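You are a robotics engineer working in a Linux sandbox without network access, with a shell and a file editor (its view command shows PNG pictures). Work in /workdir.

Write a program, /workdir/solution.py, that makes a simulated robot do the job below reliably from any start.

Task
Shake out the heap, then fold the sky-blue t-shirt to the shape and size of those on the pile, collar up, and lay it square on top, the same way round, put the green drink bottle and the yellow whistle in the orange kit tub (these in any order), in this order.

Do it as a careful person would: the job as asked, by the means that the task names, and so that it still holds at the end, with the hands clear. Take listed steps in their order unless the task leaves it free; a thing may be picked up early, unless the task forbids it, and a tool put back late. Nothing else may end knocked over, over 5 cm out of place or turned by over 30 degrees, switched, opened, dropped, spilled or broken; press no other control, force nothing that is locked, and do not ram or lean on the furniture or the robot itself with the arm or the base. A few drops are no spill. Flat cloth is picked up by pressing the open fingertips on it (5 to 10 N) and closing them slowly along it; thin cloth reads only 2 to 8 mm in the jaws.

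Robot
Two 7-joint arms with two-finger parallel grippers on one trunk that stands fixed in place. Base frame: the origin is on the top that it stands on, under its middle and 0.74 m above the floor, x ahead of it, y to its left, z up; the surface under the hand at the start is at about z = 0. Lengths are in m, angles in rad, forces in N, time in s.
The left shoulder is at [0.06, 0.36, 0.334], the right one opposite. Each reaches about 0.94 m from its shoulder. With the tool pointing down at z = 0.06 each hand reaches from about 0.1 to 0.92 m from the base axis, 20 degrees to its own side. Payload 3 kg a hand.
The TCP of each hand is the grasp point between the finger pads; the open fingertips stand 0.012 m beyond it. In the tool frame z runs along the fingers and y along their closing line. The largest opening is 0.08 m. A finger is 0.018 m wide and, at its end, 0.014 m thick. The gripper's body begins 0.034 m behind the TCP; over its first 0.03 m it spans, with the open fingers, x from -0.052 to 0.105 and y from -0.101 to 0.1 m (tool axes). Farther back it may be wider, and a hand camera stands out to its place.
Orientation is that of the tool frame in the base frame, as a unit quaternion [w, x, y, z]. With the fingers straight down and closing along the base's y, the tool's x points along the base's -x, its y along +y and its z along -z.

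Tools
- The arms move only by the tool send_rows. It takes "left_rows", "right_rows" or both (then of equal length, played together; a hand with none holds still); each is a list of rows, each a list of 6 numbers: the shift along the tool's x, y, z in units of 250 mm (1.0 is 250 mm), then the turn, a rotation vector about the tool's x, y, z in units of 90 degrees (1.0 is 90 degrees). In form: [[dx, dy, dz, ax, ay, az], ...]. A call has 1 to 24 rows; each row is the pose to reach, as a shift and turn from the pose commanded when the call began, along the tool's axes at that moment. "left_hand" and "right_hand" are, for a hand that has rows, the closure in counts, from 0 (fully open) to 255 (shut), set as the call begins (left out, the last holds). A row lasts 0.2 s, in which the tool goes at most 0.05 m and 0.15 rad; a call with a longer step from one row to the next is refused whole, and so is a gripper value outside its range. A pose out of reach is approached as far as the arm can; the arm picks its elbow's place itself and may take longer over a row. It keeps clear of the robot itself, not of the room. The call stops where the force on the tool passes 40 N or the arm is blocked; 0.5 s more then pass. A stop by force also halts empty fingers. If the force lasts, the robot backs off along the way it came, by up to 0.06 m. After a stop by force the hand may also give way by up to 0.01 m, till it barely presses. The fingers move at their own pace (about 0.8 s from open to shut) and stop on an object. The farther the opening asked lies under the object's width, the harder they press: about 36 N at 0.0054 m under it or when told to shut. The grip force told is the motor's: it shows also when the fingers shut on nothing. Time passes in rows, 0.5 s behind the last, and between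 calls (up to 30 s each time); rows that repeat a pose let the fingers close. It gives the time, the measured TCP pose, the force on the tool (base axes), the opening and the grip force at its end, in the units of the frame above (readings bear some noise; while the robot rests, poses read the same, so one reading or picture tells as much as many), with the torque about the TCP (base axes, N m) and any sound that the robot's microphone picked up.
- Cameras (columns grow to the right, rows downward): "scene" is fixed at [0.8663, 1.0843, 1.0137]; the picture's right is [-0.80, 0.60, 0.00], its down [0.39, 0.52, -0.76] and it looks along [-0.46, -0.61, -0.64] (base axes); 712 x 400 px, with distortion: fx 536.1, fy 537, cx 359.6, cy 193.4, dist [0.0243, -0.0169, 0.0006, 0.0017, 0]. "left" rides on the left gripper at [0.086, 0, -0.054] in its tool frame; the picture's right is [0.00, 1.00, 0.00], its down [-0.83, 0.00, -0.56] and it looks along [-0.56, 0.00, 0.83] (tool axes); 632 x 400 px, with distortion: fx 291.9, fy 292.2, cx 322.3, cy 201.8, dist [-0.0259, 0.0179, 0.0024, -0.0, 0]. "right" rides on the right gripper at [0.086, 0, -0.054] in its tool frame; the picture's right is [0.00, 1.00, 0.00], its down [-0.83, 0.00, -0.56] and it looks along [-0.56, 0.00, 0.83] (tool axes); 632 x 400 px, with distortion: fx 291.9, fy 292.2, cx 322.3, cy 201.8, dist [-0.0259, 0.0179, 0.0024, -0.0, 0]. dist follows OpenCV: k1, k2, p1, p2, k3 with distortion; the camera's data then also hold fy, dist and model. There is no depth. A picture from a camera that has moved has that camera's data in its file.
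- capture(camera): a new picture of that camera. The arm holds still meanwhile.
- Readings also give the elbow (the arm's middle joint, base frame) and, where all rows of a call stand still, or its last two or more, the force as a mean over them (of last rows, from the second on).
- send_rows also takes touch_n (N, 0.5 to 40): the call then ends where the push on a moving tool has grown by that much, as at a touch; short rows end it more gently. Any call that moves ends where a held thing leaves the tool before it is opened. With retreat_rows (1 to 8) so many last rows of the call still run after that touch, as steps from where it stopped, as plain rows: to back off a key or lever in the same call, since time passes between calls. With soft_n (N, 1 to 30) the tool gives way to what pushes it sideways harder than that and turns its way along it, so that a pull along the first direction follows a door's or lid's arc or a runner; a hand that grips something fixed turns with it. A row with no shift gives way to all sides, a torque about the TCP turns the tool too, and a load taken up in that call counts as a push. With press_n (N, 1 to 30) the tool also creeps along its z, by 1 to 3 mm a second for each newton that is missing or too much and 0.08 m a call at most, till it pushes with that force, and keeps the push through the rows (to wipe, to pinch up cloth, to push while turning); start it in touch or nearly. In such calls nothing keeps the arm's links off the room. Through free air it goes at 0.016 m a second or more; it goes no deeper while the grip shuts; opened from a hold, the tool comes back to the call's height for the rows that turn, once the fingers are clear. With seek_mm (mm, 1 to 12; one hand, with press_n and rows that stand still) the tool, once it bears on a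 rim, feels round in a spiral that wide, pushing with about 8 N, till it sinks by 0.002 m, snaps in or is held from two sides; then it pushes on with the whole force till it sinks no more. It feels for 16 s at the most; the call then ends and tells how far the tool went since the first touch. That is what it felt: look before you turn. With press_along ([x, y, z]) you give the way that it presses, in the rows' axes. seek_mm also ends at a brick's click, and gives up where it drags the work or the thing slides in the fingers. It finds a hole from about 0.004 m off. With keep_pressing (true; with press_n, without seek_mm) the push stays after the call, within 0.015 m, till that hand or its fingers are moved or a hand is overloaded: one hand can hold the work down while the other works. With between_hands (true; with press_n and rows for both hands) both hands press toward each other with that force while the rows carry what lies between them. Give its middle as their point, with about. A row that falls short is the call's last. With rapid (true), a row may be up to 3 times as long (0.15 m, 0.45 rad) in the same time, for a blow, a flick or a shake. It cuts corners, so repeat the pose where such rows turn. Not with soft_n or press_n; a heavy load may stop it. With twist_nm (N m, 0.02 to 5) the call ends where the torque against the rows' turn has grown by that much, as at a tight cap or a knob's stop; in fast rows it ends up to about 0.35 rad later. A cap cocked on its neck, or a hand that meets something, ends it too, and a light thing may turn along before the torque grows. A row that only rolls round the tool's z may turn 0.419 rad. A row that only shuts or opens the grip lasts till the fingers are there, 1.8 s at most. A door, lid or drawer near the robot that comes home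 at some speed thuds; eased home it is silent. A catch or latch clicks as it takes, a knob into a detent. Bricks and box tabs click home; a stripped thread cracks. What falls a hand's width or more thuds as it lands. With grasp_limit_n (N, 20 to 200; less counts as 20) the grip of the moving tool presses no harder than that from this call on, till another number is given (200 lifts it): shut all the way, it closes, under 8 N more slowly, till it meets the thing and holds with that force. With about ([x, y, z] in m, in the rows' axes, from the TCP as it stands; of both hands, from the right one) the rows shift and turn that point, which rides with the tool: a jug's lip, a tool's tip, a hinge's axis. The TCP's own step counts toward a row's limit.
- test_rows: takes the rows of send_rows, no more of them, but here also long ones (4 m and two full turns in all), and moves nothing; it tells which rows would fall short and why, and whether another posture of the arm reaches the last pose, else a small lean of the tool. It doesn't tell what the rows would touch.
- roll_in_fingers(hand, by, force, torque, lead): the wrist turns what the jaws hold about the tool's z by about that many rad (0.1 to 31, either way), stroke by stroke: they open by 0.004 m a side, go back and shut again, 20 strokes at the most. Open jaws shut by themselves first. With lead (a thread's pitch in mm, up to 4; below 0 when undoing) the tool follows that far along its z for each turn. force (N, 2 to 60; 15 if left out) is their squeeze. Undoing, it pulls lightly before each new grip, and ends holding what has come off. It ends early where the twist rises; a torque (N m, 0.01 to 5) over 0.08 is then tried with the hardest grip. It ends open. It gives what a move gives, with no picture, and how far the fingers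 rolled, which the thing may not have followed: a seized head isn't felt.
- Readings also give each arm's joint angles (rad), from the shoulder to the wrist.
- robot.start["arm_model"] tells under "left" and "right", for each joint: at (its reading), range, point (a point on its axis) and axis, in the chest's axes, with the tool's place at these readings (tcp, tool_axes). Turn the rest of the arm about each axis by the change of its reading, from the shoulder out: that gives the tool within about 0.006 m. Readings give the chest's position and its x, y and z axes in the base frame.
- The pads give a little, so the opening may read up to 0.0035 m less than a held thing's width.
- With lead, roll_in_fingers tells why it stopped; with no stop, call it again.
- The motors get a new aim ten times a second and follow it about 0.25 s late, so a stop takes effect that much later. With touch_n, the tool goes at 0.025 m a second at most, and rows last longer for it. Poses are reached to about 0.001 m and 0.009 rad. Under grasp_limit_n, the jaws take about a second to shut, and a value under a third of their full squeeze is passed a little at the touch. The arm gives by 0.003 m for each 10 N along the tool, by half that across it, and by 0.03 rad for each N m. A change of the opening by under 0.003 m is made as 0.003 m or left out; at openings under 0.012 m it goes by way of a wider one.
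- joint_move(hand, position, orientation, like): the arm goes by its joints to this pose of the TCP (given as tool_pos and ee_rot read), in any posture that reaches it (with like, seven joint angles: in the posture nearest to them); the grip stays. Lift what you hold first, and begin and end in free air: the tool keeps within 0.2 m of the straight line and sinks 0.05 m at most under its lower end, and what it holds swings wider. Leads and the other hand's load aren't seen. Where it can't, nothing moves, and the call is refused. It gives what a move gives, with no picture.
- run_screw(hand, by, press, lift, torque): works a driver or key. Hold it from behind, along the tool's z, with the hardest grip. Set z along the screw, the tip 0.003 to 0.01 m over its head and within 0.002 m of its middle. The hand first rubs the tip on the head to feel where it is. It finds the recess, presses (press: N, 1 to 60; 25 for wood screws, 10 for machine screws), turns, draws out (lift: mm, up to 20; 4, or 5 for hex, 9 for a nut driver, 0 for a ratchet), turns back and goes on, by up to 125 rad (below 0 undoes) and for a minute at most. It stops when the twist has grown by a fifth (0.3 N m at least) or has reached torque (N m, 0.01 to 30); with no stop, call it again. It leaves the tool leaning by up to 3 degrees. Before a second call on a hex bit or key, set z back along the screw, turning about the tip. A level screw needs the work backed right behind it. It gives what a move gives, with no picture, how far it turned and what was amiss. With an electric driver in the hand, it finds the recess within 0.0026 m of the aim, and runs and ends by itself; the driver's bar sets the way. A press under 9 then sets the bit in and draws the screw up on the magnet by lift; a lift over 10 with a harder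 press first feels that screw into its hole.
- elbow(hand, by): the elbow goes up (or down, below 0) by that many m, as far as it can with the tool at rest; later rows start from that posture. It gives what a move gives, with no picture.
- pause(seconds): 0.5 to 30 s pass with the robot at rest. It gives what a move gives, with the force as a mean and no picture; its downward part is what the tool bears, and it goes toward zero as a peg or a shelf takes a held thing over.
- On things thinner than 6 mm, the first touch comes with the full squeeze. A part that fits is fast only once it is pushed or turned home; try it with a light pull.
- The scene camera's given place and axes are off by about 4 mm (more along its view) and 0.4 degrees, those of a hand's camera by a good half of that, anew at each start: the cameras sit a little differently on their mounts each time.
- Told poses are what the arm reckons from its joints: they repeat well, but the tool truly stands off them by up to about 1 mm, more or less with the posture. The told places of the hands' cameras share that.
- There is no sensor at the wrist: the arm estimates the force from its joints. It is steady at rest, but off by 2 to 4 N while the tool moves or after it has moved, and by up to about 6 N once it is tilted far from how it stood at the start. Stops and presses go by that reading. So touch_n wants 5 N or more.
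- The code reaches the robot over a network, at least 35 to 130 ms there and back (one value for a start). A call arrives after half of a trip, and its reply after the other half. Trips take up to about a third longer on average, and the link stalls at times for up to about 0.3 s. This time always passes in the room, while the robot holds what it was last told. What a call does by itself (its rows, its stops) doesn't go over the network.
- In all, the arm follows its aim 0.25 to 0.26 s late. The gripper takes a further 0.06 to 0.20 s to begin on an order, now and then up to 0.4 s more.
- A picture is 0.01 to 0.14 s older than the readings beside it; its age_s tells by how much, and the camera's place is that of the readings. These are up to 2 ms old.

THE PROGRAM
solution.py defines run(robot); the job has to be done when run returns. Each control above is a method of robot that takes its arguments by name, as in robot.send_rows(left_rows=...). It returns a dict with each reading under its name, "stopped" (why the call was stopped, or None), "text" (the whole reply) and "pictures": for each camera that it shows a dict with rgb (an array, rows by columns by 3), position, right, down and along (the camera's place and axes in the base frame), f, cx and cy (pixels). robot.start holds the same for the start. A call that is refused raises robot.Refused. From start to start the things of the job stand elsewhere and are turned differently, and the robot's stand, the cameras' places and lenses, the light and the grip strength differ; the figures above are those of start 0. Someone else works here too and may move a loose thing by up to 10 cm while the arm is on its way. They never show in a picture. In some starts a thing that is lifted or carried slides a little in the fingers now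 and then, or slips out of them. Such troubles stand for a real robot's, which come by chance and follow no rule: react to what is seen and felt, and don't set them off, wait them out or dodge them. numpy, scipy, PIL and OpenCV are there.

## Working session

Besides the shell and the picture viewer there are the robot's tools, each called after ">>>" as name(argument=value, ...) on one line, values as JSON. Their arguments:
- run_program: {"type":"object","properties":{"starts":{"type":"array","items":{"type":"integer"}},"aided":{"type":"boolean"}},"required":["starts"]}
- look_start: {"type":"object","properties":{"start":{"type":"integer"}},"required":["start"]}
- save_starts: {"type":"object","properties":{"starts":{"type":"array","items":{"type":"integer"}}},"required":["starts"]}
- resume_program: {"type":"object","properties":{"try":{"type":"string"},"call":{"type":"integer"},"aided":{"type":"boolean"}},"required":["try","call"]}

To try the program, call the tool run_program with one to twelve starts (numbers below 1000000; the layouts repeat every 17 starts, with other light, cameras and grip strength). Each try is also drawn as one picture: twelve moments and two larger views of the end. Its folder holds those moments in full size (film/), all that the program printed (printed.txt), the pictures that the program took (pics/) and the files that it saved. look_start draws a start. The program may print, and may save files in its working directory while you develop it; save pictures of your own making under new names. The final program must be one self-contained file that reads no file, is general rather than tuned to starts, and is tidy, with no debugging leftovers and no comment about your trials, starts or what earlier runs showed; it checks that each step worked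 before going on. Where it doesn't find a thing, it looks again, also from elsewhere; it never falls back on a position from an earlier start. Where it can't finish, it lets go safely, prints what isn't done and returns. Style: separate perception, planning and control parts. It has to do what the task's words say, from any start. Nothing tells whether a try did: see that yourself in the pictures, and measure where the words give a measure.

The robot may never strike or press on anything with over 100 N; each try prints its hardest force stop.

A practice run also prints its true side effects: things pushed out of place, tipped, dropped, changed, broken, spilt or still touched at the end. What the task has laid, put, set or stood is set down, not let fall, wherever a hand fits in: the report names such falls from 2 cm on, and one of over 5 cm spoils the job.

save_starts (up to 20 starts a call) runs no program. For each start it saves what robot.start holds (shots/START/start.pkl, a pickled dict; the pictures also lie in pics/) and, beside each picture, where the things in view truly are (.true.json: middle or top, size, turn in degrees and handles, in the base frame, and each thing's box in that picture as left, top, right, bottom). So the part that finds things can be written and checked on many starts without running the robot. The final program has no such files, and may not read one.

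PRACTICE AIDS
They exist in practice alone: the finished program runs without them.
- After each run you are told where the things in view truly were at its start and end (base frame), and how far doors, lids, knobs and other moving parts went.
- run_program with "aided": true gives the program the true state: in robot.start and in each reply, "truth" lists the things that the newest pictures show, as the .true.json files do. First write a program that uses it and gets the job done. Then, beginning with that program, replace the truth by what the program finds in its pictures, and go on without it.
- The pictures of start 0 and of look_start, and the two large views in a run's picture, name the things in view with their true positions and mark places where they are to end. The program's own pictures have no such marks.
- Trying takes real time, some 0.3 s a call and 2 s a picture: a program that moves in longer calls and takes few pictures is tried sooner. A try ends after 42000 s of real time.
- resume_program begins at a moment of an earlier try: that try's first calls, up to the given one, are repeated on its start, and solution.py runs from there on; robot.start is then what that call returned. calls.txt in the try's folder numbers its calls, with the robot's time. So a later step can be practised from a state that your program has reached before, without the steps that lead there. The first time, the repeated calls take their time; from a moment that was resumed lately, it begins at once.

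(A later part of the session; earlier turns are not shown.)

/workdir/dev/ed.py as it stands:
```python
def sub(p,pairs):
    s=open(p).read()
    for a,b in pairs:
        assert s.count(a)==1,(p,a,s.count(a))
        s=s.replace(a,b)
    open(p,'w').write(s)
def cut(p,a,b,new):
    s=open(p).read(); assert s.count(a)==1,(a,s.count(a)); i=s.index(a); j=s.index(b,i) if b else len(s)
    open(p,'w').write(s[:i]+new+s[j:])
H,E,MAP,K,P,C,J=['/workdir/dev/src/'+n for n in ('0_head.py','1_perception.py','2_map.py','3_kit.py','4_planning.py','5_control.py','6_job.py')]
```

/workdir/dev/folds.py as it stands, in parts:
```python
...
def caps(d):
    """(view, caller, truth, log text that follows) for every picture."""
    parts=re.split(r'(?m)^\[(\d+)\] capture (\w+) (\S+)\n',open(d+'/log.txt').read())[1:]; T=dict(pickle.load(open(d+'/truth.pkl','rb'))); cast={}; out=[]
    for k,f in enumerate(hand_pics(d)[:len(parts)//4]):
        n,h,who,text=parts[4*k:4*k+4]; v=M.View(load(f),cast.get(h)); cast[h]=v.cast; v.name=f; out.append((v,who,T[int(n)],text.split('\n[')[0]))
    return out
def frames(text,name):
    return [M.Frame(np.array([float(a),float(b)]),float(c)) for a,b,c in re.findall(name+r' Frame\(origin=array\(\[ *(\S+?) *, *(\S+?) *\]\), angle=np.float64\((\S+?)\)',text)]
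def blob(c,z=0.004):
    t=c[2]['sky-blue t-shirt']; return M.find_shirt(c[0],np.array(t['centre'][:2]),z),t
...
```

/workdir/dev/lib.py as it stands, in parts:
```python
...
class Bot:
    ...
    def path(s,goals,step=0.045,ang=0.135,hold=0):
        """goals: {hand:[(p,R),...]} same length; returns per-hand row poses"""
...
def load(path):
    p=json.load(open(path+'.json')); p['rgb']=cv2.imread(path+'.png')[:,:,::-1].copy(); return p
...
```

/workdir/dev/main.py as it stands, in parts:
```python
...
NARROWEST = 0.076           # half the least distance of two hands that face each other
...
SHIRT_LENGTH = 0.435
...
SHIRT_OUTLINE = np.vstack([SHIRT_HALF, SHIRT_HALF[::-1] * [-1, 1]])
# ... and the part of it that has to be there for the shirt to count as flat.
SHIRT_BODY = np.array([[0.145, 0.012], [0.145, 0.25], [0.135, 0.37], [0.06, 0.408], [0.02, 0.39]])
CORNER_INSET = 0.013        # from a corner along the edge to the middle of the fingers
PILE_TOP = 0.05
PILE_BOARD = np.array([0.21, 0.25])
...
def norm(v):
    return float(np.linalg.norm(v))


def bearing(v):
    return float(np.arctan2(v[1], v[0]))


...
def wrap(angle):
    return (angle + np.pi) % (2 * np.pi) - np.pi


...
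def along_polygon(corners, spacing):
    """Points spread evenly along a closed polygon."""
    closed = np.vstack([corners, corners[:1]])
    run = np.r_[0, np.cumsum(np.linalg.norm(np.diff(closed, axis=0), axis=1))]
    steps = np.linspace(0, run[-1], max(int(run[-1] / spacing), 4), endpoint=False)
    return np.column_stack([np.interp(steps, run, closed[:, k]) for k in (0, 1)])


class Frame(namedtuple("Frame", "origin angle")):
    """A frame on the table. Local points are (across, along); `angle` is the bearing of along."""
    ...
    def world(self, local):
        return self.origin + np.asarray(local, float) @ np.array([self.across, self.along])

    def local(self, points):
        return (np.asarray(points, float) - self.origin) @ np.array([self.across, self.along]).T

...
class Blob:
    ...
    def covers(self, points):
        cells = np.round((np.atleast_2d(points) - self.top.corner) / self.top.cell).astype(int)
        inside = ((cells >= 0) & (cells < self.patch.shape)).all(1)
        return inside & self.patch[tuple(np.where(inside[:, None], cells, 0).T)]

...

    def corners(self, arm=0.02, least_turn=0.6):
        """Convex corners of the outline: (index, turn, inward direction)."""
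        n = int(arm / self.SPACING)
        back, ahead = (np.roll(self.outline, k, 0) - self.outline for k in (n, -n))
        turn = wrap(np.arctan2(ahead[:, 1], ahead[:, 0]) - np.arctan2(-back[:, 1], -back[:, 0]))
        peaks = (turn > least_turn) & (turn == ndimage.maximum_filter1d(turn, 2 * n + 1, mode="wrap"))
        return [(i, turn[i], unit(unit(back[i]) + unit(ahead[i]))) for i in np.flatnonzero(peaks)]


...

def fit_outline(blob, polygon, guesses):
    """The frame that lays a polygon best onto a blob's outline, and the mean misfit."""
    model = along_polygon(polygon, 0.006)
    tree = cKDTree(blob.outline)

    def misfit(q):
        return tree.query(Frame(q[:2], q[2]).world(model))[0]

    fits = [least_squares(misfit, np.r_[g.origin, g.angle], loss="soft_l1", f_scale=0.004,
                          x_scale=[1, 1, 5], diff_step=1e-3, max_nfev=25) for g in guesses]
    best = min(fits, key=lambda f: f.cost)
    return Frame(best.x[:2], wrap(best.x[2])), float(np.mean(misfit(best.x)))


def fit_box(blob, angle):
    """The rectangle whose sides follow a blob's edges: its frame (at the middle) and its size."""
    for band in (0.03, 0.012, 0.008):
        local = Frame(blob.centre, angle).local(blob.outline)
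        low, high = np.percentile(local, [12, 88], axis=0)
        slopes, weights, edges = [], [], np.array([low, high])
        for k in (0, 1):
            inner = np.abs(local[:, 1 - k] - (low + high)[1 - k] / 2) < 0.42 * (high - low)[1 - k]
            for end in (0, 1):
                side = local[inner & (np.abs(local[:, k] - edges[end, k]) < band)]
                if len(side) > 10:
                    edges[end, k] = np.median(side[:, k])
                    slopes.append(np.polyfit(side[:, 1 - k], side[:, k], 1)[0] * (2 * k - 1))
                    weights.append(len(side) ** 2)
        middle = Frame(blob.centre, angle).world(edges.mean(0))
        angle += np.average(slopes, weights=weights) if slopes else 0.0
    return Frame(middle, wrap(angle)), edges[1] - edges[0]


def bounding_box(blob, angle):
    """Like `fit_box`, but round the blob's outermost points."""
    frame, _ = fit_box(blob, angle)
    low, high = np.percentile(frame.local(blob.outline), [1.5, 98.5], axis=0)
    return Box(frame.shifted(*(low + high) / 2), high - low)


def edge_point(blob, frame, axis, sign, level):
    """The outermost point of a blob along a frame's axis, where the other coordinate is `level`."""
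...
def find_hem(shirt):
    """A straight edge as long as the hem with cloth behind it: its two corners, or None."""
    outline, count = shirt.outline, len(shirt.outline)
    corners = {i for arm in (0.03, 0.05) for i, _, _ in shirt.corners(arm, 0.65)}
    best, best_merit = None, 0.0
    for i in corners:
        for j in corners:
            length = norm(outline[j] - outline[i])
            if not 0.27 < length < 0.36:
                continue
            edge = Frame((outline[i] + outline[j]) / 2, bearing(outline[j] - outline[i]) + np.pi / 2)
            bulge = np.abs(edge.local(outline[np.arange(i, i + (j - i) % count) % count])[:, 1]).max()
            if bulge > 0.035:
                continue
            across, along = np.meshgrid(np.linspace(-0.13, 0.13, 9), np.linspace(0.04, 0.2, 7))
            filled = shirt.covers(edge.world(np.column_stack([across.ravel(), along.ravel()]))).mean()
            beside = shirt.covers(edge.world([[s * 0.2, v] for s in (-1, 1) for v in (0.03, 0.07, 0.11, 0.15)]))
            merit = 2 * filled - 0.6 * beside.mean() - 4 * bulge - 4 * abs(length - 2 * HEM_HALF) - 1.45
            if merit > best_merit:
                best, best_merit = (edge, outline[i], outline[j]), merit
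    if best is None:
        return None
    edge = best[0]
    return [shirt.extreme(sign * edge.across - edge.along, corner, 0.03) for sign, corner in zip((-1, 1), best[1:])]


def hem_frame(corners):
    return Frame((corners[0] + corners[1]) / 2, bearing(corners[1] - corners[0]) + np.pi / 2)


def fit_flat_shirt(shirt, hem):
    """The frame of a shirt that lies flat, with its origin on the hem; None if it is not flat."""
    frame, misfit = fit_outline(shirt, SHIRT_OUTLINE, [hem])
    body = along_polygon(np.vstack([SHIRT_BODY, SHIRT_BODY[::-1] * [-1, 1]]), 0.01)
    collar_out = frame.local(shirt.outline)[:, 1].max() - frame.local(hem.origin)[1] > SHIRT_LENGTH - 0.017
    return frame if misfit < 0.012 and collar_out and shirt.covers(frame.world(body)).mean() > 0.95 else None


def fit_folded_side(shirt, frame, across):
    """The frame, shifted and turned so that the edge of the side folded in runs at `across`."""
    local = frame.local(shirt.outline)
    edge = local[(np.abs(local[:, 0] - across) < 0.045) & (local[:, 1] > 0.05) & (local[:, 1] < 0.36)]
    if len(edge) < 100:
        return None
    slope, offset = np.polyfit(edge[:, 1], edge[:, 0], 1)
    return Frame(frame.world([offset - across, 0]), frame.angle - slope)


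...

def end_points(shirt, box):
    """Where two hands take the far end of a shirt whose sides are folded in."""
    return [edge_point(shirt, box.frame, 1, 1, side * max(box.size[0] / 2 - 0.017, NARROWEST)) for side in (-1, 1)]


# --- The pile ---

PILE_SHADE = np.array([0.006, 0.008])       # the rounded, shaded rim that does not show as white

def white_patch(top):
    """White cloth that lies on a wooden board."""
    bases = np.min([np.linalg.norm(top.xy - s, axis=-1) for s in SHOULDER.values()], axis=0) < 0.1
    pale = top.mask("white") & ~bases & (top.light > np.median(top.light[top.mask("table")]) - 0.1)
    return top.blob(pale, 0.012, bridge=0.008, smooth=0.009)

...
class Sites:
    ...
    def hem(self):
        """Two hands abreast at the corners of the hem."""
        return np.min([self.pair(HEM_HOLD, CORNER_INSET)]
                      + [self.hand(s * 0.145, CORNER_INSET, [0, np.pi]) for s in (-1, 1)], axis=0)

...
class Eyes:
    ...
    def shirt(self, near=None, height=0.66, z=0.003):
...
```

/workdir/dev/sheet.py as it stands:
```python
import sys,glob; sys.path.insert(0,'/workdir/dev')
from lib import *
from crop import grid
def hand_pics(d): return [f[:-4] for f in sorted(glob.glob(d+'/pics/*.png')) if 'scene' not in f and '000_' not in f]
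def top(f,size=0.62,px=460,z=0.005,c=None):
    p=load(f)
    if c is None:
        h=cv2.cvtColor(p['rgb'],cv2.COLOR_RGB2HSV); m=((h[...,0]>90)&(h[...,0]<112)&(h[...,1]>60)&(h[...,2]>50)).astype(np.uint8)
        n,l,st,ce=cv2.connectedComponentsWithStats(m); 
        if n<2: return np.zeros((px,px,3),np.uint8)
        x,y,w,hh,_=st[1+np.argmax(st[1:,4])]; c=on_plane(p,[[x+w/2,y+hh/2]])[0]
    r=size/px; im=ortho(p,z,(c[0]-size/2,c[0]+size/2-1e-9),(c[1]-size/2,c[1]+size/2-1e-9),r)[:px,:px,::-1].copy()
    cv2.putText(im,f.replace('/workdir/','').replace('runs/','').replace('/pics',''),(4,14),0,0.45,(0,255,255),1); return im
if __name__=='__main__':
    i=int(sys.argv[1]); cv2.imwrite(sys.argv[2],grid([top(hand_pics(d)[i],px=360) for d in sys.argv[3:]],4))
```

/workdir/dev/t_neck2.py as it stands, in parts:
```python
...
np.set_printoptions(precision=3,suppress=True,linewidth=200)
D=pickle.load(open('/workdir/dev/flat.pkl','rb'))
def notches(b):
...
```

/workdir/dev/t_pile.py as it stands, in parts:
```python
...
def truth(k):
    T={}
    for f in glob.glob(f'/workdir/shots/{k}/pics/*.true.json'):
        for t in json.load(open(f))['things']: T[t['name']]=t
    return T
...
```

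```bash
cd /workdir/dev; cat close.py; cat seq.py; python3 folds.py 017 | cut -c1-170
```

```text
"""Close top views: python3 close.py out cols size px run:idx,idx ..."""
import sys; sys.path.insert(0,'/workdir/dev')
from seq import *
out,cols,size,px=sys.argv[1],int(sys.argv[2]),float(sys.argv[3]),int(sys.argv[4]); ims=[]
for a in sys.argv[5:]:
    d,idx=a.split(':'); fs=shirt_pics('/workdir/runs/'+d)
    for i in idx.split(','):
        try: ims.append(top(fs[int(i)],size,px))
        except IndexError: ims.append(np.zeros((px,px,3),np.uint8))
cv2.imwrite(out,grid(ims,cols))
"""One row of top views for each run: every picture after the pile was found."""
import sys,glob,re; sys.path.insert(0,'/workdir/dev')
from sheet import *
def shirt_pics(d):
    caps=[l for l in open(d+'/log.txt') if re.match(r'\[\d+\] capture',l)]
    return [f for f,l in zip(hand_pics(d),caps) if 'shirt' in l.split()[-1]]
if __name__=='__main__':
    n=int(sys.argv[2]); px=1560//n; rows=[]
    for d in sys.argv[3:]:
        ims=[top(f,px=px) for f in shirt_pics(d)[1:n+1]]
        rows+=ims+[np.zeros((px,px,3),np.uint8)]*(n-len(ims))
    cv2.imwrite(sys.argv[1],grid(rows,n))
_start1 angle 29 shift by 1st [ 0.004 -0.022]
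   neck [-0.004  0.425] [0.16  0.158 0.16  0.187 0.174 0.13 ] [-0.16  -0.156 -0.161 -0.184 -0.189 -0.135]
   neck [-0.014  0.425] [0.083 0.086 0.082 0.074 0.067 0.064] [-0.159 -0.159 -0.164 -0.186 -0.188 -0.133]
   neck [0.015 0.425] [0.085 0.089 0.089 0.088 0.091 0.091] [-0.081 -0.087 -0.089 -0.088 -0.084 -0.081]
start10 angle -29 shift by 1st [-0.002  0.002]
   neck [-0.012  0.425] [0.151 0.157 0.158 0.202 0.152 0.108] [-0.152 -0.158 -0.161 -0.182 -0.162 -0.137]
   neck [-0.011  0.424] [0.083 0.09  0.09  0.09  0.09  0.089] [-0.152 -0.159 -0.161 -0.182 -0.163 -0.139]
   neck [-0.014  0.421] [0.098 0.103 0.102 0.098 0.094 0.09 ] [-0.068 -0.072 -0.072 -0.069 -0.094 -0.092]
start12 angle -27 shift by 1st [-0.003  0.001]
   neck [-0.008  0.427] [0.162 0.156 0.16  0.203 0.174 0.129] [-0.159 -0.154 -0.161 -0.19  -0.181 -0.14 ]
   neck [-0.007  0.426] [0.08  0.091 0.093 0.091 0.09  0.09 ] [-0.161 -0.159 -0.164 -0.191 -0.181 -0.138]
   neck [0.036 0.423] [0.091 0.11  0.119 0.124 0.131 0.129] [-0.086 -0.084 -0.074 -0.061 -0.054 -0.051]
start15 angle -137 shift by 1st [ 0.006 -0.038]
   neck [-0.003  0.432] [0.161 0.159 0.162 0.196 0.178 0.136] [-0.16  -0.159 -0.162 -0.185 -0.178 -0.136]
   neck [-0.034  0.43 ] [0.085 0.083 0.074 0.063 0.052 0.052] [-0.158 -0.159 -0.164 -0.187 -0.184 -0.141]
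   neck [-0.03   0.426] [0.087 0.089 0.079 0.068 0.059 0.058] [-0.085 -0.088 -0.087 -0.08  -0.084 -0.085]
_start2 angle -31 shift by 1st [-0.012 -0.004]
   neck [-0.01   0.428] [0.163 0.159 0.16  0.219 0.185 0.147] [-0.162 -0.16  -0.163 -0.197 -0.191 -0.144]
   neck [-0.008  0.425] [0.078 0.083 0.086 0.084 0.086 0.088] [-0.158 -0.161 -0.163 -0.197 -0.189 -0.142]
   neck [0.027 0.421] [0.083 0.099 0.11  0.114 0.121 0.122] [-0.085 -0.087 -0.077 -0.067 -0.058 -0.052]
_start3 angle -32 shift by 1st [-0.009  0.005]
   neck [-0.015  0.425] [0.159 0.156 0.159 0.22  0.187 0.141] [-0.16  -0.157 -0.161 -0.186 -0.182 -0.144]
   neck [-0.014  0.424] [0.075 0.086 0.091 0.091 0.092 0.096] [-0.158 -0.158 -0.162 -0.186 -0.182 -0.149]
   neck [0.014 0.421] [0.09  0.104 0.111 0.115 0.121 0.125] [-0.079 -0.077 -0.069 -0.061 -0.051 -0.046]
_start4 angle -30 shift by 1st [-0.02  0.01]
   neck [-0.015  0.431] [0.161 0.156 0.156 0.22  0.177 0.118] [-0.159 -0.158 -0.158 -0.193 -0.181 -0.134]
   neck [-0.013  0.429] [0.067 0.08  0.089 0.091 0.094 0.091] [-0.166 -0.163 -0.162 -0.193 -0.182 -0.134]
   neck [0.032 0.425] [0.073 0.098 0.115 0.125 0.136 0.11 ] [-0.107 -0.096 -0.075 -0.056 -0.043 -0.033]
_start6 angle -31 shift by 1st [-0.031 -0.006]
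   neck [-0.     0.426] [0.162 0.157 0.158 0.188 0.175 0.133] [-0.16  -0.154 -0.157 -0.185 -0.167 -0.128]
   neck [-0.     0.425] [0.045 0.068 0.076 0.077 0.076 0.076] [-0.176 -0.166 -0.161 -0.185 -0.168 -0.127]
   neck [0.043 0.419] [0.053 0.087 0.105 0.113 0.118 0.118] [-0.098 -0.096 -0.079 -0.065 -0.059 -0.049]
_start7 angle 21 shift by 1st [-0.005 -0.001]
   neck [0.003 0.429] [0.161 0.158 0.161 0.191 0.174 0.134] [-0.159 -0.161 -0.163 -0.19  -0.177 -0.146]
   neck [0.008 0.427] [0.085 0.087 0.087 0.089 0.093 0.093] [-0.156 -0.157 -0.159 -0.189 -0.173 -0.137]
   neck [0.038 0.425] [0.097 0.103 0.108 0.114 0.12  0.122] [-0.075 -0.079 -0.073 -0.066 -0.062 -0.061]
```

```bash
cd /workdir/dev; python3 - <<'EOF'
import pickle,glob
for k in (10,2,1,6,7):
    T=pickle.load(open(f'/workdir/runs/017_start{k}/truth.pkl','rb'))
    t=T[-1][1]
    print(k,t['sky-blue t-shirt'])
print({n:v for n,v in t.items() if 'pile' in n or 'white' in n or 'fold' in n})
EOF
grep -h CARRIED ../runs/017_start*/log.txt; python3 close.py ../viz/a.png 4 0.36 400 017_start10:-4,-3,-2,-1 017_start2:-4,-3,-2,-1 017_start7:-4,-3,-2,-1
```

```text
10 {'name': 'sky-blue t-shirt', 'centre': [0.559, -0.456, 0.063], 'corners': [[0.641, -0.361, 0.071], [0.446, -0.37, 0.053], [0.482, -0.563, 0.063], [0.668, -0.522, 0.059]], 'top_z': 0.086, 'own_corners': [[0.485, -0.503, 0.068], [0.466, -0.472, 0.062], [0.495, -0.402, 0.058], [0.546, -0.493, 0.065]], 'lies_open': 0.26, 'neck': [0.451, -0.461, 0.056]}
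2 {'name': 'sky-blue t-shirt', 'centre': [0.482, -0.48, 0.061], 'corners': [[0.56, -0.378, 0.061], [0.361, -0.408, 0.059], [0.397, -0.592, 0.058], [0.591, -0.556, 0.069]], 'top_z': 0.083, 'own_corners': [[0.381, -0.524, 0.063], [0.37, -0.462, 0.064], [0.459, -0.415, 0.061], [0.449, -0.47, 0.069]], 'lies_open': 0.28, 'neck': [0.384, -0.502, 0.061]}
1 {'name': 'sky-blue t-shirt', 'centre': [0.606, -0.302, 0.061], 'corners': [[0.674, -0.191, 0.048], [0.484, -0.232, 0.072], [0.53, -0.409, 0.063], [0.718, -0.369, 0.044]], 'top_z': 0.084, 'own_corners': [[0.514, -0.339, 0.059], [0.528, -0.312, 0.063], [0.56, -0.303, 0.058], [0.622, -0.375, 0.065]], 'lies_open': 0.27, 'neck': [0.504, -0.34, 0.056]}
6 {'name': 'sky-blue t-shirt', 'centre': [0.576, -0.444, 0.062], 'corners': [[0.646, -0.331, 0.056], [0.448, -0.367, 0.053], [0.511, -0.571, 0.06], [0.693, -0.515, 0.062]], 'top_z': 0.089, 'own_corners': [[0.488, -0.509, 0.063], [0.456, -0.398, 0.062], [0.573, -0.366, 0.063], [0.536, -0.43, 0.056]], 'lies_open': 0.29, 'neck': [0.474, -0.474, 0.058]}
7 {'name': 'sky-blue t-shirt', 'centre': [0.531, -0.327, 0.06], 'corners': [[0.622, -0.229, 0.041], [0.421, -0.256, 0.069], [0.446, -0.443, 0.058], [0.63, -0.407, 0.032]], 'top_z': 0.085, 'own_corners': [[0.441, -0.362, 0.066], [0.446, -0.299, 0.068], [0.49, -0.263, 0.06], [0.511, -0.353, 0.066]], 'lies_open': 0.27, 'neck': [0.426, -0.348, 0.057]}
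{'folded white t-shirt': {'name': 'folded white t-shirt', 'centre': [0.486, -0.327, 0.039], 'size': [0.189, 0.229, 0.021], 'yaw': 93.0, 'tilt': 0, 'foot_top_z': [0.029, 0.05]}, 'folded blue t-shirt': {'name': 'folded blue t-shirt', 'centre': [0.487, -0.331, 0.018], 'size': [0.189, 0.229, 0.021], 'yaw': 90.0, 'tilt': 0, 'foot_top_z': [0.006, 0.03]}}
CARRIED [-0.003  0.028] -0.37607645682946284 [0.193 0.215]
CARRIED [-0.001  0.007] 2.4220768189525947 [0.198 0.22 ]
CARRIED [ 0.022 -0.006] -3.8226390167736284 [0.247 0.24 ]
CARRIED [-0.006  0.016] 0.45838005486719235 [0.221 0.204]
CARRIED [0.012 0.01 ] 0.35159665360727343 [0.211 0.216]
CARRIED [-0.462 -0.095] 12.092072018072686 [0.217 0.201]
CARRIED [-0.002 -0.006] -3.4627686387751133 [0.215 0.228]
CARRIED [-0.     0.022] 0.0372989510646262 [0.213 0.219]
CARRIED [0.009 0.034] 3.286663083439063 [0.198 0.209]
```

View /workdir/viz/a.png

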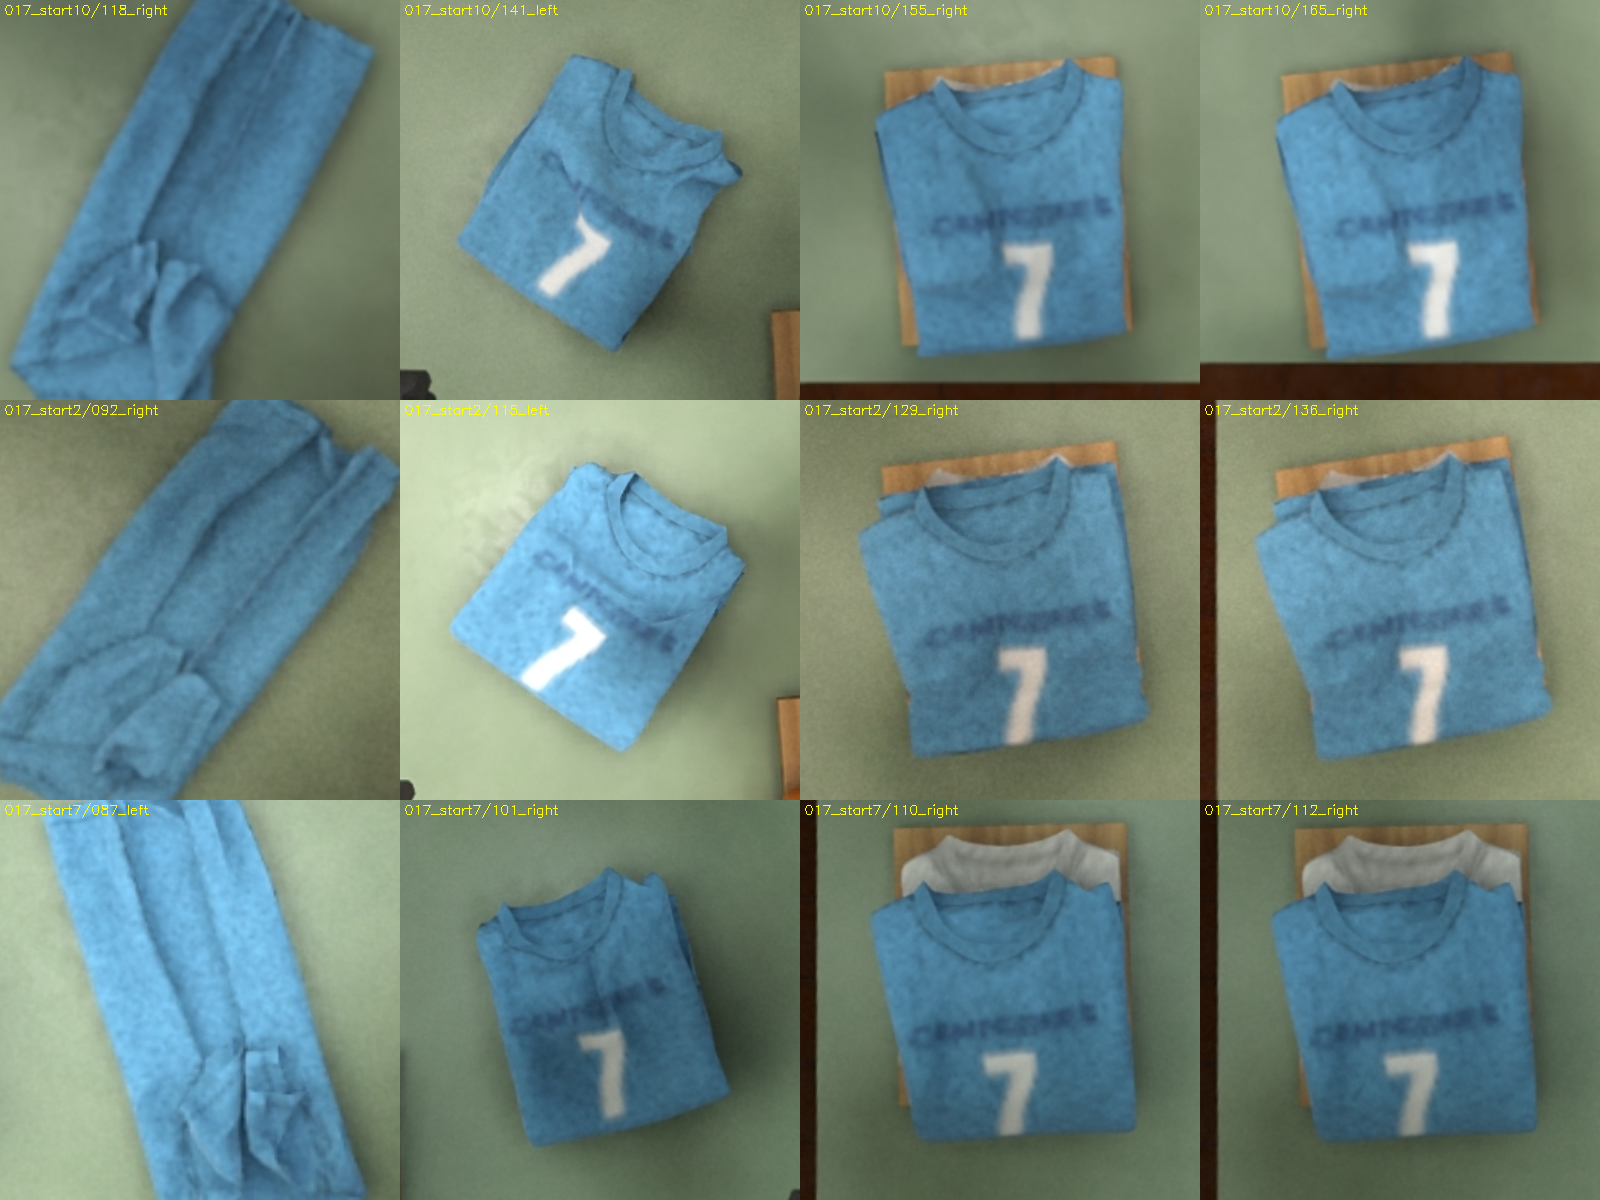

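```bash
cd /workdir; cat solution.py | head -60; grep -v '^         h0' runs/017_start5/log.txt | cut -c1-260 | sed -n '28,62p'
```

```text
import sys; sys.path.insert(0,'/workdir/dev')
from spy import *
import main as M, pickle
from scipy.spatial.transform import Rotation
@logged
def run(robot):
    LIMIT[0]=900
    arms=M.Arms(robot); arms.travel({},0.02)
    def jm(h,pos,quat,like):
        try: arms.reading=robot.joint_move(hand=h,position=[float(v) for v in pos],orientation=[float(v) for v in quat],like=[float(v) for v in like])
        except robot.Refused as e: print('REFUSED',e)
        arms._adopt(h); print('     q',np.round(arms.reading[h+'_joint angles'],2))
    def rec(run,n,h):
        r=pickle.load(open(f'/workdir/runs/{run}/calls.pkl','rb'))[n][2]; return np.array(r[h+'_tool_pos']),r[h+'_ee_rot'],r[h+'_joint angles']
    if start_no()==0:
        p,o,q=rec('017_start5',44,'right')
        for how in ('raise','elbow','out','joint'):
            print('####',how)
            arms._unwind('right')
            jm('right',p+[0.03,0.015,0.06],o,q); arms.move({'right':[np.r_[p[:2]+[0.03,0.015],0.03,arms.place['right'][3:]],np.r_[p,arms.place['right'][3:]]]})
            if how=='elbow':
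                try: arms.reading=robot.elbow(hand='right',by=0.2); arms._adopt('right')
                except robot.Refused as e: print('REFUSED',e)
            if how=='out': print(arms.move({'right':[arms.shifted('right',0.1*M.unit(p[:2]-M.SHOULDER['right']),0.03)]}))
            if how=='joint':
                x,y,z,w=Rotation.from_matrix(M.attitude('right',arms.rest_waypoint('right'))).as_quat(); jm('right',arms.rest_waypoint('right')[:3],(w,x,y,z),M.REST_POSTURE)
            print('RAISED',arms.move({'right':[arms.raised('right',0.25)]},M.FAST))
            if arms.place['right'][2]<0.12: arms.move({'right':[arms.shifted('right',(0.1,0.05),0.03),arms.shifted('right',(0.15,0.05),0.2)]})
    else:
        for run,n in (('017_start5',38),('017_start12',70),('017_start4',94),('017_start1',55)):
            print('####',run)
            for h in M.HANDS: arms._unwind(h)
            for h in M.HANDS:
                p,o,q=rec(run,n,h); jm(h,p+[0,0,0.03],o,q)
            for h in M.HANDS:
                p,o,q=rec(run,n,h); b=M.bearing(p[:2]-M.SHOULDER[h])
                if abs(q[2])>1.1: jm(h,p+[0,0,0.03],o,[b,0,0,2.3,0,0.8,b-arms.place[h][3]])
            arms.move({h:[arms.shifted(h,rise=-0.12)] for h in M.HANDS})
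            arms.move({h:[arms.shifted(h,rise=0.2)] for h in M.HANDS}); arms.travel({},insist=False)
  >> plan_folding_site Frame(origin=array([ 0.23, -0.05]), angle=np.float64(0.2617993877991496))
[24] look/travel t=29.9 real=152 L=[0.526 0.002 0.368] F=[2 0 0] g=0.0799 q=0.0 0.4 0.7 R=[ 0.359 -0.43   0.499] F=[ 0 -1 -1] g=0.0799 q=0.2 -0.8 -0.3
[25] capture left shirt/look/picture
  >> farthest_corners [(array([0.459, 0.109]), array([-0.067, -0.998])), (array([ 0.573, -0.105]), array([-0.43 ,  0.903]))]
  >> farthest_corners [(array([0.459, 0.109]), array([-0.067, -0.998])), (array([ 0.573, -0.105]), array([-0.43 ,  0.903]))]
  >> plan_first_site Frame(origin=array([ 0.29, -0.09]), angle=np.float64(0.39269908169872414))
[26] pinch/hover/travel t=33.2 real=170 L=[0.458 0.079 0.131] F=[0 0 0] g=0.0498 q=-0.1 0.2 0.7 R=[ 0.559 -0.077  0.13 ] F=[ 0 -1  0] g=0.0502 q=0.8 0.4 -0.3
[27] _shake_out/_pinch_both/g/pinch t=35.6 real=271 L=[0.458 0.079 0.015] F=[1 0 2] g=0.0498 q=0.1 0.6 0.4 R=[ 0.56  -0.078  0.017] F=[-1 -1  7] g=0.0498 q=0.7 0.6 -0.2
[28] _shake_out/_pinch_both/g/pinch t=36.4 real=317 L=[0.458 0.079 0.015] F=[1 0 2] g=0.0498 q=0.1 0.6 0.4 R=[ 0.56  -0.078  0.017] F=[-1 -3  7] g=0.0498 q=0.7 0.6 -0.2
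[29] _pinch_both/g/pinch/squeeze t=39.3 real=538 L=[0.459 0.079 0.015] F=[0 0 3] g=0.005 q=0.1 0.6 0.4 R=[ 0.56  -0.077  0.017] F=[ 0 -1  7] g=0.0043 q=0.7 0.6 -0.2
  >> pinch True
[30] spread/_shake_out/_hang_and_lay t=41.5 real=673 L=[0.306 0.019 0.38 ] F=[ 1 -1  1] g=0.005 q=0.1 -0.6 0.8 R=[ 0.376 -0.156  0.378] F=[-1  0  0] g=0.0043 q=0.8 -0.6 -0.2
[31] spread/_shake_out/_hang_and_lay t=46.9 real=911 L=[0.261 0.126 0.38 ] F=[ 2 -4 -2] g=0.005 q=0.2 -0.9 0.5 R=[ 0.421 -0.263  0.379] F=[-2  3  0] g=0.0043 q=0.7 -0.6 -0.4
[32] spread/_shake_out/_hang_and_lay t=48.3 real=981 L=[0.258 0.133 0.381] F=[ 4 -7 -2] g=0.005 q=0.2 -1.0 0.5 R=[ 0.423 -0.271  0.379] F=[-4  6  0] g=0.0043 q=0.7 -0.6 -0.4 STOP=stopped in row 4 (left hand): the force on the tool changed by as much as was ask
[33] spread/_shake_out/_hang_and_lay t=52.4 real=1211 L=[0.488 0.219 0.03 ] F=[ 2 -3  1] g=0.005 q=-0.2 0.4 0.4 R=[ 0.649 -0.168  0.031] F=[-2  2  0] g=0.0043 q=0.6 0.7 -0.3
[34] spread/_shake_out/let_go/squeeze t=53.8 real=1274 L=[0.487 0.219 0.029] F=[1 0 0] g=0.0399 q=-0.2 0.4 0.4 R=[ 0.648 -0.169  0.03 ] F=[ 0 -2  1] g=0.0403 q=0.6 0.7 -0.3
[35] spread/_shake_out/let_go t=54.8 real=1312 L=[0.486 0.219 0.079] F=[ 2 -1 -1] g=0.0399 q=-0.3 0.3 0.6 R=[ 0.648 -0.169  0.081] F=[-2 -1  0] g=0.0403 q=0.7 0.6 -0.4
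[36] look/travel t=57.8 real=1326 L=[0.36  0.431 0.498] F=[ 3  1 -1] g=0.0799 q=-0.7 -0.8 0.3 R=[ 0.465 -0.031  0.576] F=[ 0  0 -1] g=0.0799 q=1.1 0.3 -0.6
[37] capture right shirt/look/picture
  >> find_hem [array([0.329, 0.075]), array([ 0.411, -0.228])]
  >> shows_print False
  >> fit_flat_shirt None
[38] pinch/hover/travel t=61.5 real=1346 L=[0.344 0.067 0.13 ] F=[1 0 0] g=0.0343 q=-0.7 -0.8 1.6 R=[ 0.421 -0.212  0.131] F=[ 0 -1  0] g=0.0337 q=1.7 -0.2 -1.5
[39] _lay_by_hem/_pinch_both/g/pinch t=64.1 real=1406 L=[0.345 0.067 0.015] F=[-2  2  6] g=0.034 q=-1.0 -0.9 2.1 R=[ 0.421 -0.211  0.015] F=[-2 -2  6] g=0.0337 q=2.5 -0.6 -2.3
[40] _pinch_both/g/pinch/squeeze t=65.7 real=1497 L=[0.35  0.05  0.015] F=[0 1 5] g=0.0033 q=-1.1 -0.9 2.1 R=[ 0.417 -0.195  0.015] F=[ 0 -2  5] g=0.0023 q=2.4 -0.7 -2.3
  >> pinch True
[41] spread/_lay_by_hem/_hang_and_lay t=69.2 real=1603 L=[0.52  0.158 0.489] F=[0 0 0] g=0.0033 q=-0.8 -0.4 1.0 R=[ 0.587 -0.086  0.49 ] F=[-1 -2 -1] g=0.0023 q=2.5 -0.5 -1.7
[42] spread/_lay_by_hem/_hang_and_lay t=72.1 real=1670 L=[0.653 0.194 0.458] F=[ 1  0 -1] g=0.0033 q=-0.7 0.4 1.2 R=[ 0.682 -0.061  0.469] F=[-1  0 -1] g=0.0023 q=2.9 -0.9 -1.6
      ['right hand out of reach, approached as far as the arm can: row 7 (row 7: joint 1 at its end (1 is at the shoulder); short by 0.041 m and 0.052 rad)']
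[43] spread/_lay_by_hem/_hang_and_lay t=76.9 real=1822 L=[0.212 0.075 0.019] F=[2 0 0] g=0.0033 q=-1.0 -0.5 2.4 R=[ 0.276 -0.168  0.018] F=[ 0 -3  0] g=0.0023 q=2.2 -0.9 -2.0
[44] spread/_lay_by_hem/comb_off t=79.4 real=1899 L=[0.2   0.122 0.039] F=[ 1  0 -1] g=0.0182 q=-0.8 -0.3 2.2 R=[ 0.287 -0.21   0.027] F=[ 0  0 -1] g=0.0185 q=2.5 -0.4 -2.3
      ["right hand out of reach, approached as far as the arm can: row 5 (row 5: the arm would meet the robot's body; short by 0.011 m and 0.035 rad)"]
[45] look/travel/_unwind t=81.3 real=1926 L=[0.199 0.122 0.25 ] F=[1 0 0] g=0.0182 q=0.3 -1.1 0.8
[46] look/travel/_unwind t=83.6 real=1944 L=[0.361 0.43  0.5  ] F=[ 0  1 -1] g=0.0182 q=-0.2 -0.8 -0.0 joint_move
[47] look/travel/_unwind t=84.4 real=1949 R=[ 0.287 -0.21   0.027] F=[ 0 -1  2] g=0.0185 q=2.5 -0.4 -2.3
```

```bash
cd /workdir/dev; python3 - <<'EOF'
from ed import *
sub(H,[("""# ... and the part of it that has to be there for the shirt to count as flat.
SHIRT_BODY = np.array([[0.145, 0.012], [0.145, 0.25], [0.135, 0.37], [0.06, 0.408], [0.02, 0.39]])
""","""# ... and the part of it that has to be there for the shirt to count as flat.
SHIRT_BODY = np.array([[0.13, 0.03], [0.13, 0.35], [0.06, 0.39]])
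NECK_WIDTH = 0.1
""")])
cut(E,"def fit_outline(blob, polygon, guesses):","def fit_box(","")
sub(E,[("""    def corners(self, arm=0.02, least_turn=0.6):""","""    def stretch(self, first, last):
        \"\"\"The outline from one index round to another.\"\"\"
        count = len(self.outline)
        return self.outline[np.arange(first, first + (last - first) % count + 1) % count]

    def corners(self, arm=0.02, least_turn=0.6):"""),
("""    outline, count = shirt.outline, len(shirt.outline)
    corners = {i""","""    outline = shirt.outline
    corners = {i"""),
("edge.local(outline[np.arange(i, i + (j - i) % count) % count])","edge.local(shirt.stretch(i, j))")])
cut(E,"def fit_flat_shirt(shirt, hem):","def fit_folded_side(",'''def find_neck(shirt, near):
    """The neck's notch in the outline, as a frame between its corners that points outward; or None."""
    outline = shirt.outline
    hull = np.sort(cv2.convexHull(np.float32(outline), returnPoints=False).ravel())
    for i, j in zip(hull, np.roll(hull, -1)):
        chord = Frame((outline[i] + outline[j]) / 2, bearing(outline[j] - outline[i]) - np.pi / 2)
        depth = -chord.local(shirt.stretch(i, j))[:, 1].min()
        if abs(norm(outline[j] - outline[i]) - NECK_WIDTH) < 0.02 and depth > 0.006 and norm(chord.origin - near) < 0.08:
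            return chord
    return None


def fit_flat_shirt(shirt, hem):
    """The frame of a shirt that lies flat, from the middle of the hem through the neck; None if it is not flat."""
    neck = find_neck(shirt, hem.world([0, SHIRT_LENGTH]))
    if neck is None or norm(neck.origin - hem.origin) < SHIRT_LENGTH - 0.024:
        return None
    frame = Frame(hem.origin, bearing(neck.origin - hem.origin))
    square = all(abs(wrap(end.angle - frame.angle)) < 0.15 for end in (hem, neck))
    body = along_polygon(np.vstack([SHIRT_BODY, SHIRT_BODY[::-1] * [-1, 1]]), 0.01)
    return frame if square and shirt.covers(frame.world(body)).mean() > 0.97 else None


''')
cut(E,"def end_points(shirt, box):","# --- The pile ---",'''def end_points(shirt, box):
    """Where two hands take the far end of a shirt whose sides are folded in; None if that end is ragged."""
    half = max(box.size[0] / 2 - 0.017, NARROWEST)

    def shortfall(shift):
        ends = [edge_point(shirt, box.frame, 1, 1, shift + side * (half + 0.004)) for side in (-1, 1)]
        return box.size[1] / 2 - box.frame.local(ends)[:, 1].min()

    shift = min(np.linspace(-0.02, 0.02, 11), key=lambda shift: shortfall(shift) + 0.7 * abs(shift))
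    points = np.array([edge_point(shirt, box.frame, 1, 1, shift + side * half) for side in (-1, 1)])
    return points if box.size[1] / 2 - box.frame.local(points)[:, 1].min() < 0.035 else None


''')
EOF
grep -n "cKDTree" src/*.py; sed -i '/^from scipy.spatial import cKDTree/d' src/0_head.py; sh build.sh
cat > t_flat2.py <<'EOF'
import sys; sys.path.insert(0,'/workdir/dev')
import pickle; from main import *
D=pickle.load(open('/workdir/dev/flat.pkl','rb'))
print(' '.join('%s:%d%d:%.2f'%(name[1:3]+name[9:].split('/')[0].replace('t',''),ok,fit_flat_shirt(b,hem_frame(h)) is not None,t['lies_open']) for name,b,t,h,ok in D if t['lies_open']>0.75))
EOF
python3 t_flat2.py
cat > t_ends.py <<'EOF'
import sys; sys.path.insert(0,'/workdir/dev')
from folds import *
from main import *
for d in sorted(sum((glob.glob(f'/workdir/runs/{r}_start*') for r in sys.argv[1:]),[])):
    C=caps(d); I=[c for c in C if frames(c[3],'fit_folded_side') and 'bounding_box' in c[3]]
    for c in I:
        b,t=blob(c,0.005); box=bounding_box(b,frames(c[3],'fit_folded_side')[0].angle); e=end_points(b,box)
        print(d[14:],box.size,None if e is None else (box.frame.local(e)-[0,box.size[1]/2]).ravel(),'neck',box.frame.local(t['neck'][:2])[0].round(3))
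EOF
python3 t_ends.py 013 017
```

```text
src/0_head.py:13:from scipy.spatial import cKDTree
101:10:0.91 1012:10:0.93 1016:00:0.87 1016:00:0.88 1016:11:0.94 102:10:0.93 103:10:0.90 106:10:0.92 107:10:0.87 108:10:0.90 130:00:0.82 130:11:0.93 130:11:0.91 130:11:0.91 130:11:0.92 130:11:0.91 131:11:0.96 1310:11:0.94 1310:11:0.93 1310:01:0.91 1310:01:0.90 1310:01:0.91 1310:01:0.91 1310:01:0.91 1311:11:0.96 1315:00:0.84 1315:11:0.94 132:11:0.96 133:11:0.99 134:01:0.93 134:00:0.90 134:00:0.88 134:00:0.86 134:00:0.83 134:00:0.81 134:00:0.79 135:11:0.95 136:11:0.99 137:11:0.96 139:11:0.91 170:00:0.79 170:00:0.83 170:01:0.84 170:00:0.84 170:00:0.85 170:01:0.87 170:00:0.86 170:00:0.86 170:00:0.86 171:11:0.93 1710:00:0.79 1710:11:0.91 1712:00:0.83 1712:11:0.92 1715:11:0.93 172:00:0.76 172:11:0.95 173:11:0.95 174:00:0.81 174:11:0.94 176:11:0.90 177:11:0.93 179:01:0.89 179:01:0.88 179:01:0.88 179:01:0.89 179:01:0.88 179:01:0.88 179:01:0.86 179:01:0.88
013_start1 [0.186 0.436] [-0.076 -0.012  0.076 -0.009] neck 0.005
013_start11 [0.179 0.436] [-0.076 -0.001  0.076 -0.016] neck -0.018
013_start15 [0.175 0.439] [-0.076 -0.022  0.076 -0.019] neck -0.001
013_start2 [0.196 0.44 ] [-0.081 -0.014  0.081 -0.013] neck -0.005
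013_start3 [0.18  0.445] [-0.076 -0.005  0.076 -0.017] neck -0.012
013_start5 [0.194 0.431] [-0.08   0.     0.08  -0.021] neck -0.023
013_start7 [0.185 0.439] [-0.076 -0.01   0.076 -0.011] neck -0.007
013_start9 [0.19  0.434] [-0.074 -0.015  0.082 -0.021] neck 0.01
017_start1 [0.179 0.435] [-0.072 -0.014  0.08  -0.015] neck 0.014
017_start10 [0.193 0.424] [-0.078 -0.014  0.08  -0.014] neck -0.016
017_start12 [0.193 0.436] [-0.079 -0.012  0.079 -0.019] neck -0.008
017_start15 [0.178 0.435] [-0.087 -0.034  0.056 -0.017] neck -0.032
017_start2 [0.187 0.44 ] [-0.076 -0.009  0.076 -0.017] neck -0.012
017_start3 [0.181 0.434] [-0.076  0.     0.076 -0.017] neck -0.025
017_start4 [0.19  0.433] [-0.078  0.001  0.078 -0.017] neck -0.028
017_start6 [0.185 0.435] [-0.076 -0.018  0.076 -0.012] neck 0.003
017_start7 [0.183 0.435] [-0.076 -0.014  0.076 -0.01 ] neck 0.007
```

```bash
cd /workdir/dev; python3 close.py ../viz/a.png 4 0.62 400 017_start0:4,5,6,7 017_start9:4,5,6,7; python3 - <<'EOF'
import sys; sys.path.insert(0,'/workdir/dev')
import pickle; from main import *
np.set_printoptions(precision=3,suppress=True,linewidth=200)
D=pickle.load(open('/workdir/dev/flat.pkl','rb'))
for name,b,t,h,ok in D:
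    if name.startswith('017_start0'):
        hem=hem_frame(h); n=find_neck(b,hem.world([0,.435]))
        if n is None: continue
        f=Frame(hem.origin,bearing(n.origin-hem.origin)); body=along_polygon(np.vstack([SHIRT_BODY, SHIRT_BODY[::-1] * [-1, 1]]), 0.01)
        print(name,body[~b.covers(f.world(body))].ravel())
EOF
```

```text
017_start0/088_left [ 0.13   0.14   0.13   0.15   0.13   0.16   0.13   0.33   0.13   0.34   0.13   0.35   0.121  0.355  0.112  0.36   0.104  0.365  0.095  0.37   0.086  0.375  0.078  0.38   0.069  0.385  0.06   0.39
  0.05   0.39   0.04   0.39   0.03   0.39   0.02   0.39   0.01   0.39   0.     0.39  -0.01   0.39 ]
017_start0/100_left []
017_start0/112_left []
017_start0/122_left [0.13  0.12  0.13  0.13  0.13  0.14  0.13  0.15  0.13  0.16  0.13  0.17  0.13  0.18  0.13  0.19  0.13  0.2   0.13  0.21  0.13  0.22  0.13  0.23  0.13  0.24  0.13  0.25  0.13  0.26  0.13  0.27  0.13
 0.28  0.13  0.29  0.13  0.3   0.13  0.31  0.13  0.32  0.13  0.33  0.13  0.34  0.13  0.35  0.069 0.385 0.06  0.39  0.05  0.39 ]
017_start0/132_left [0.13 0.11 0.13 0.12 0.13 0.13 0.13 0.14 0.13 0.15 0.13 0.16 0.13 0.17 0.13 0.18 0.13 0.19 0.13 0.2  0.13 0.21 0.13 0.22 0.13 0.23 0.13 0.24 0.13 0.25 0.13 0.26 0.13 0.27 0.13 0.28 0.13 0.29 0.13
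 0.3  0.13 0.31 0.13 0.32 0.13 0.33 0.13 0.34 0.13 0.35]
017_start0/141_left []
017_start0/153_left [0.13  0.1   0.13  0.11  0.13  0.12  0.13  0.13  0.13  0.14  0.13  0.15  0.13  0.16  0.13  0.17  0.13  0.18  0.13  0.19  0.13  0.2   0.13  0.21  0.13  0.22  0.13  0.23  0.13  0.24  0.13  0.25  0.13
 0.26  0.13  0.27  0.13  0.28  0.069 0.385 0.06  0.39 ]
017_start0/162_left [0.13 0.13 0.13 0.14 0.13 0.15 0.13 0.16 0.13 0.17 0.13 0.18 0.13 0.19 0.13 0.2  0.13 0.21 0.13 0.22 0.13 0.23 0.13 0.24 0.13 0.25 0.13 0.26 0.13 0.27 0.13 0.28]
017_start0/172_left [0.13  0.13  0.13  0.14  0.13  0.15  0.13  0.16  0.13  0.17  0.13  0.18  0.13  0.19  0.13  0.2   0.13  0.21  0.13  0.22  0.13  0.23  0.13  0.24  0.13  0.25  0.13  0.26  0.13  0.27  0.13  0.28  0.078
 0.38  0.069 0.385 0.06  0.39 ]
```

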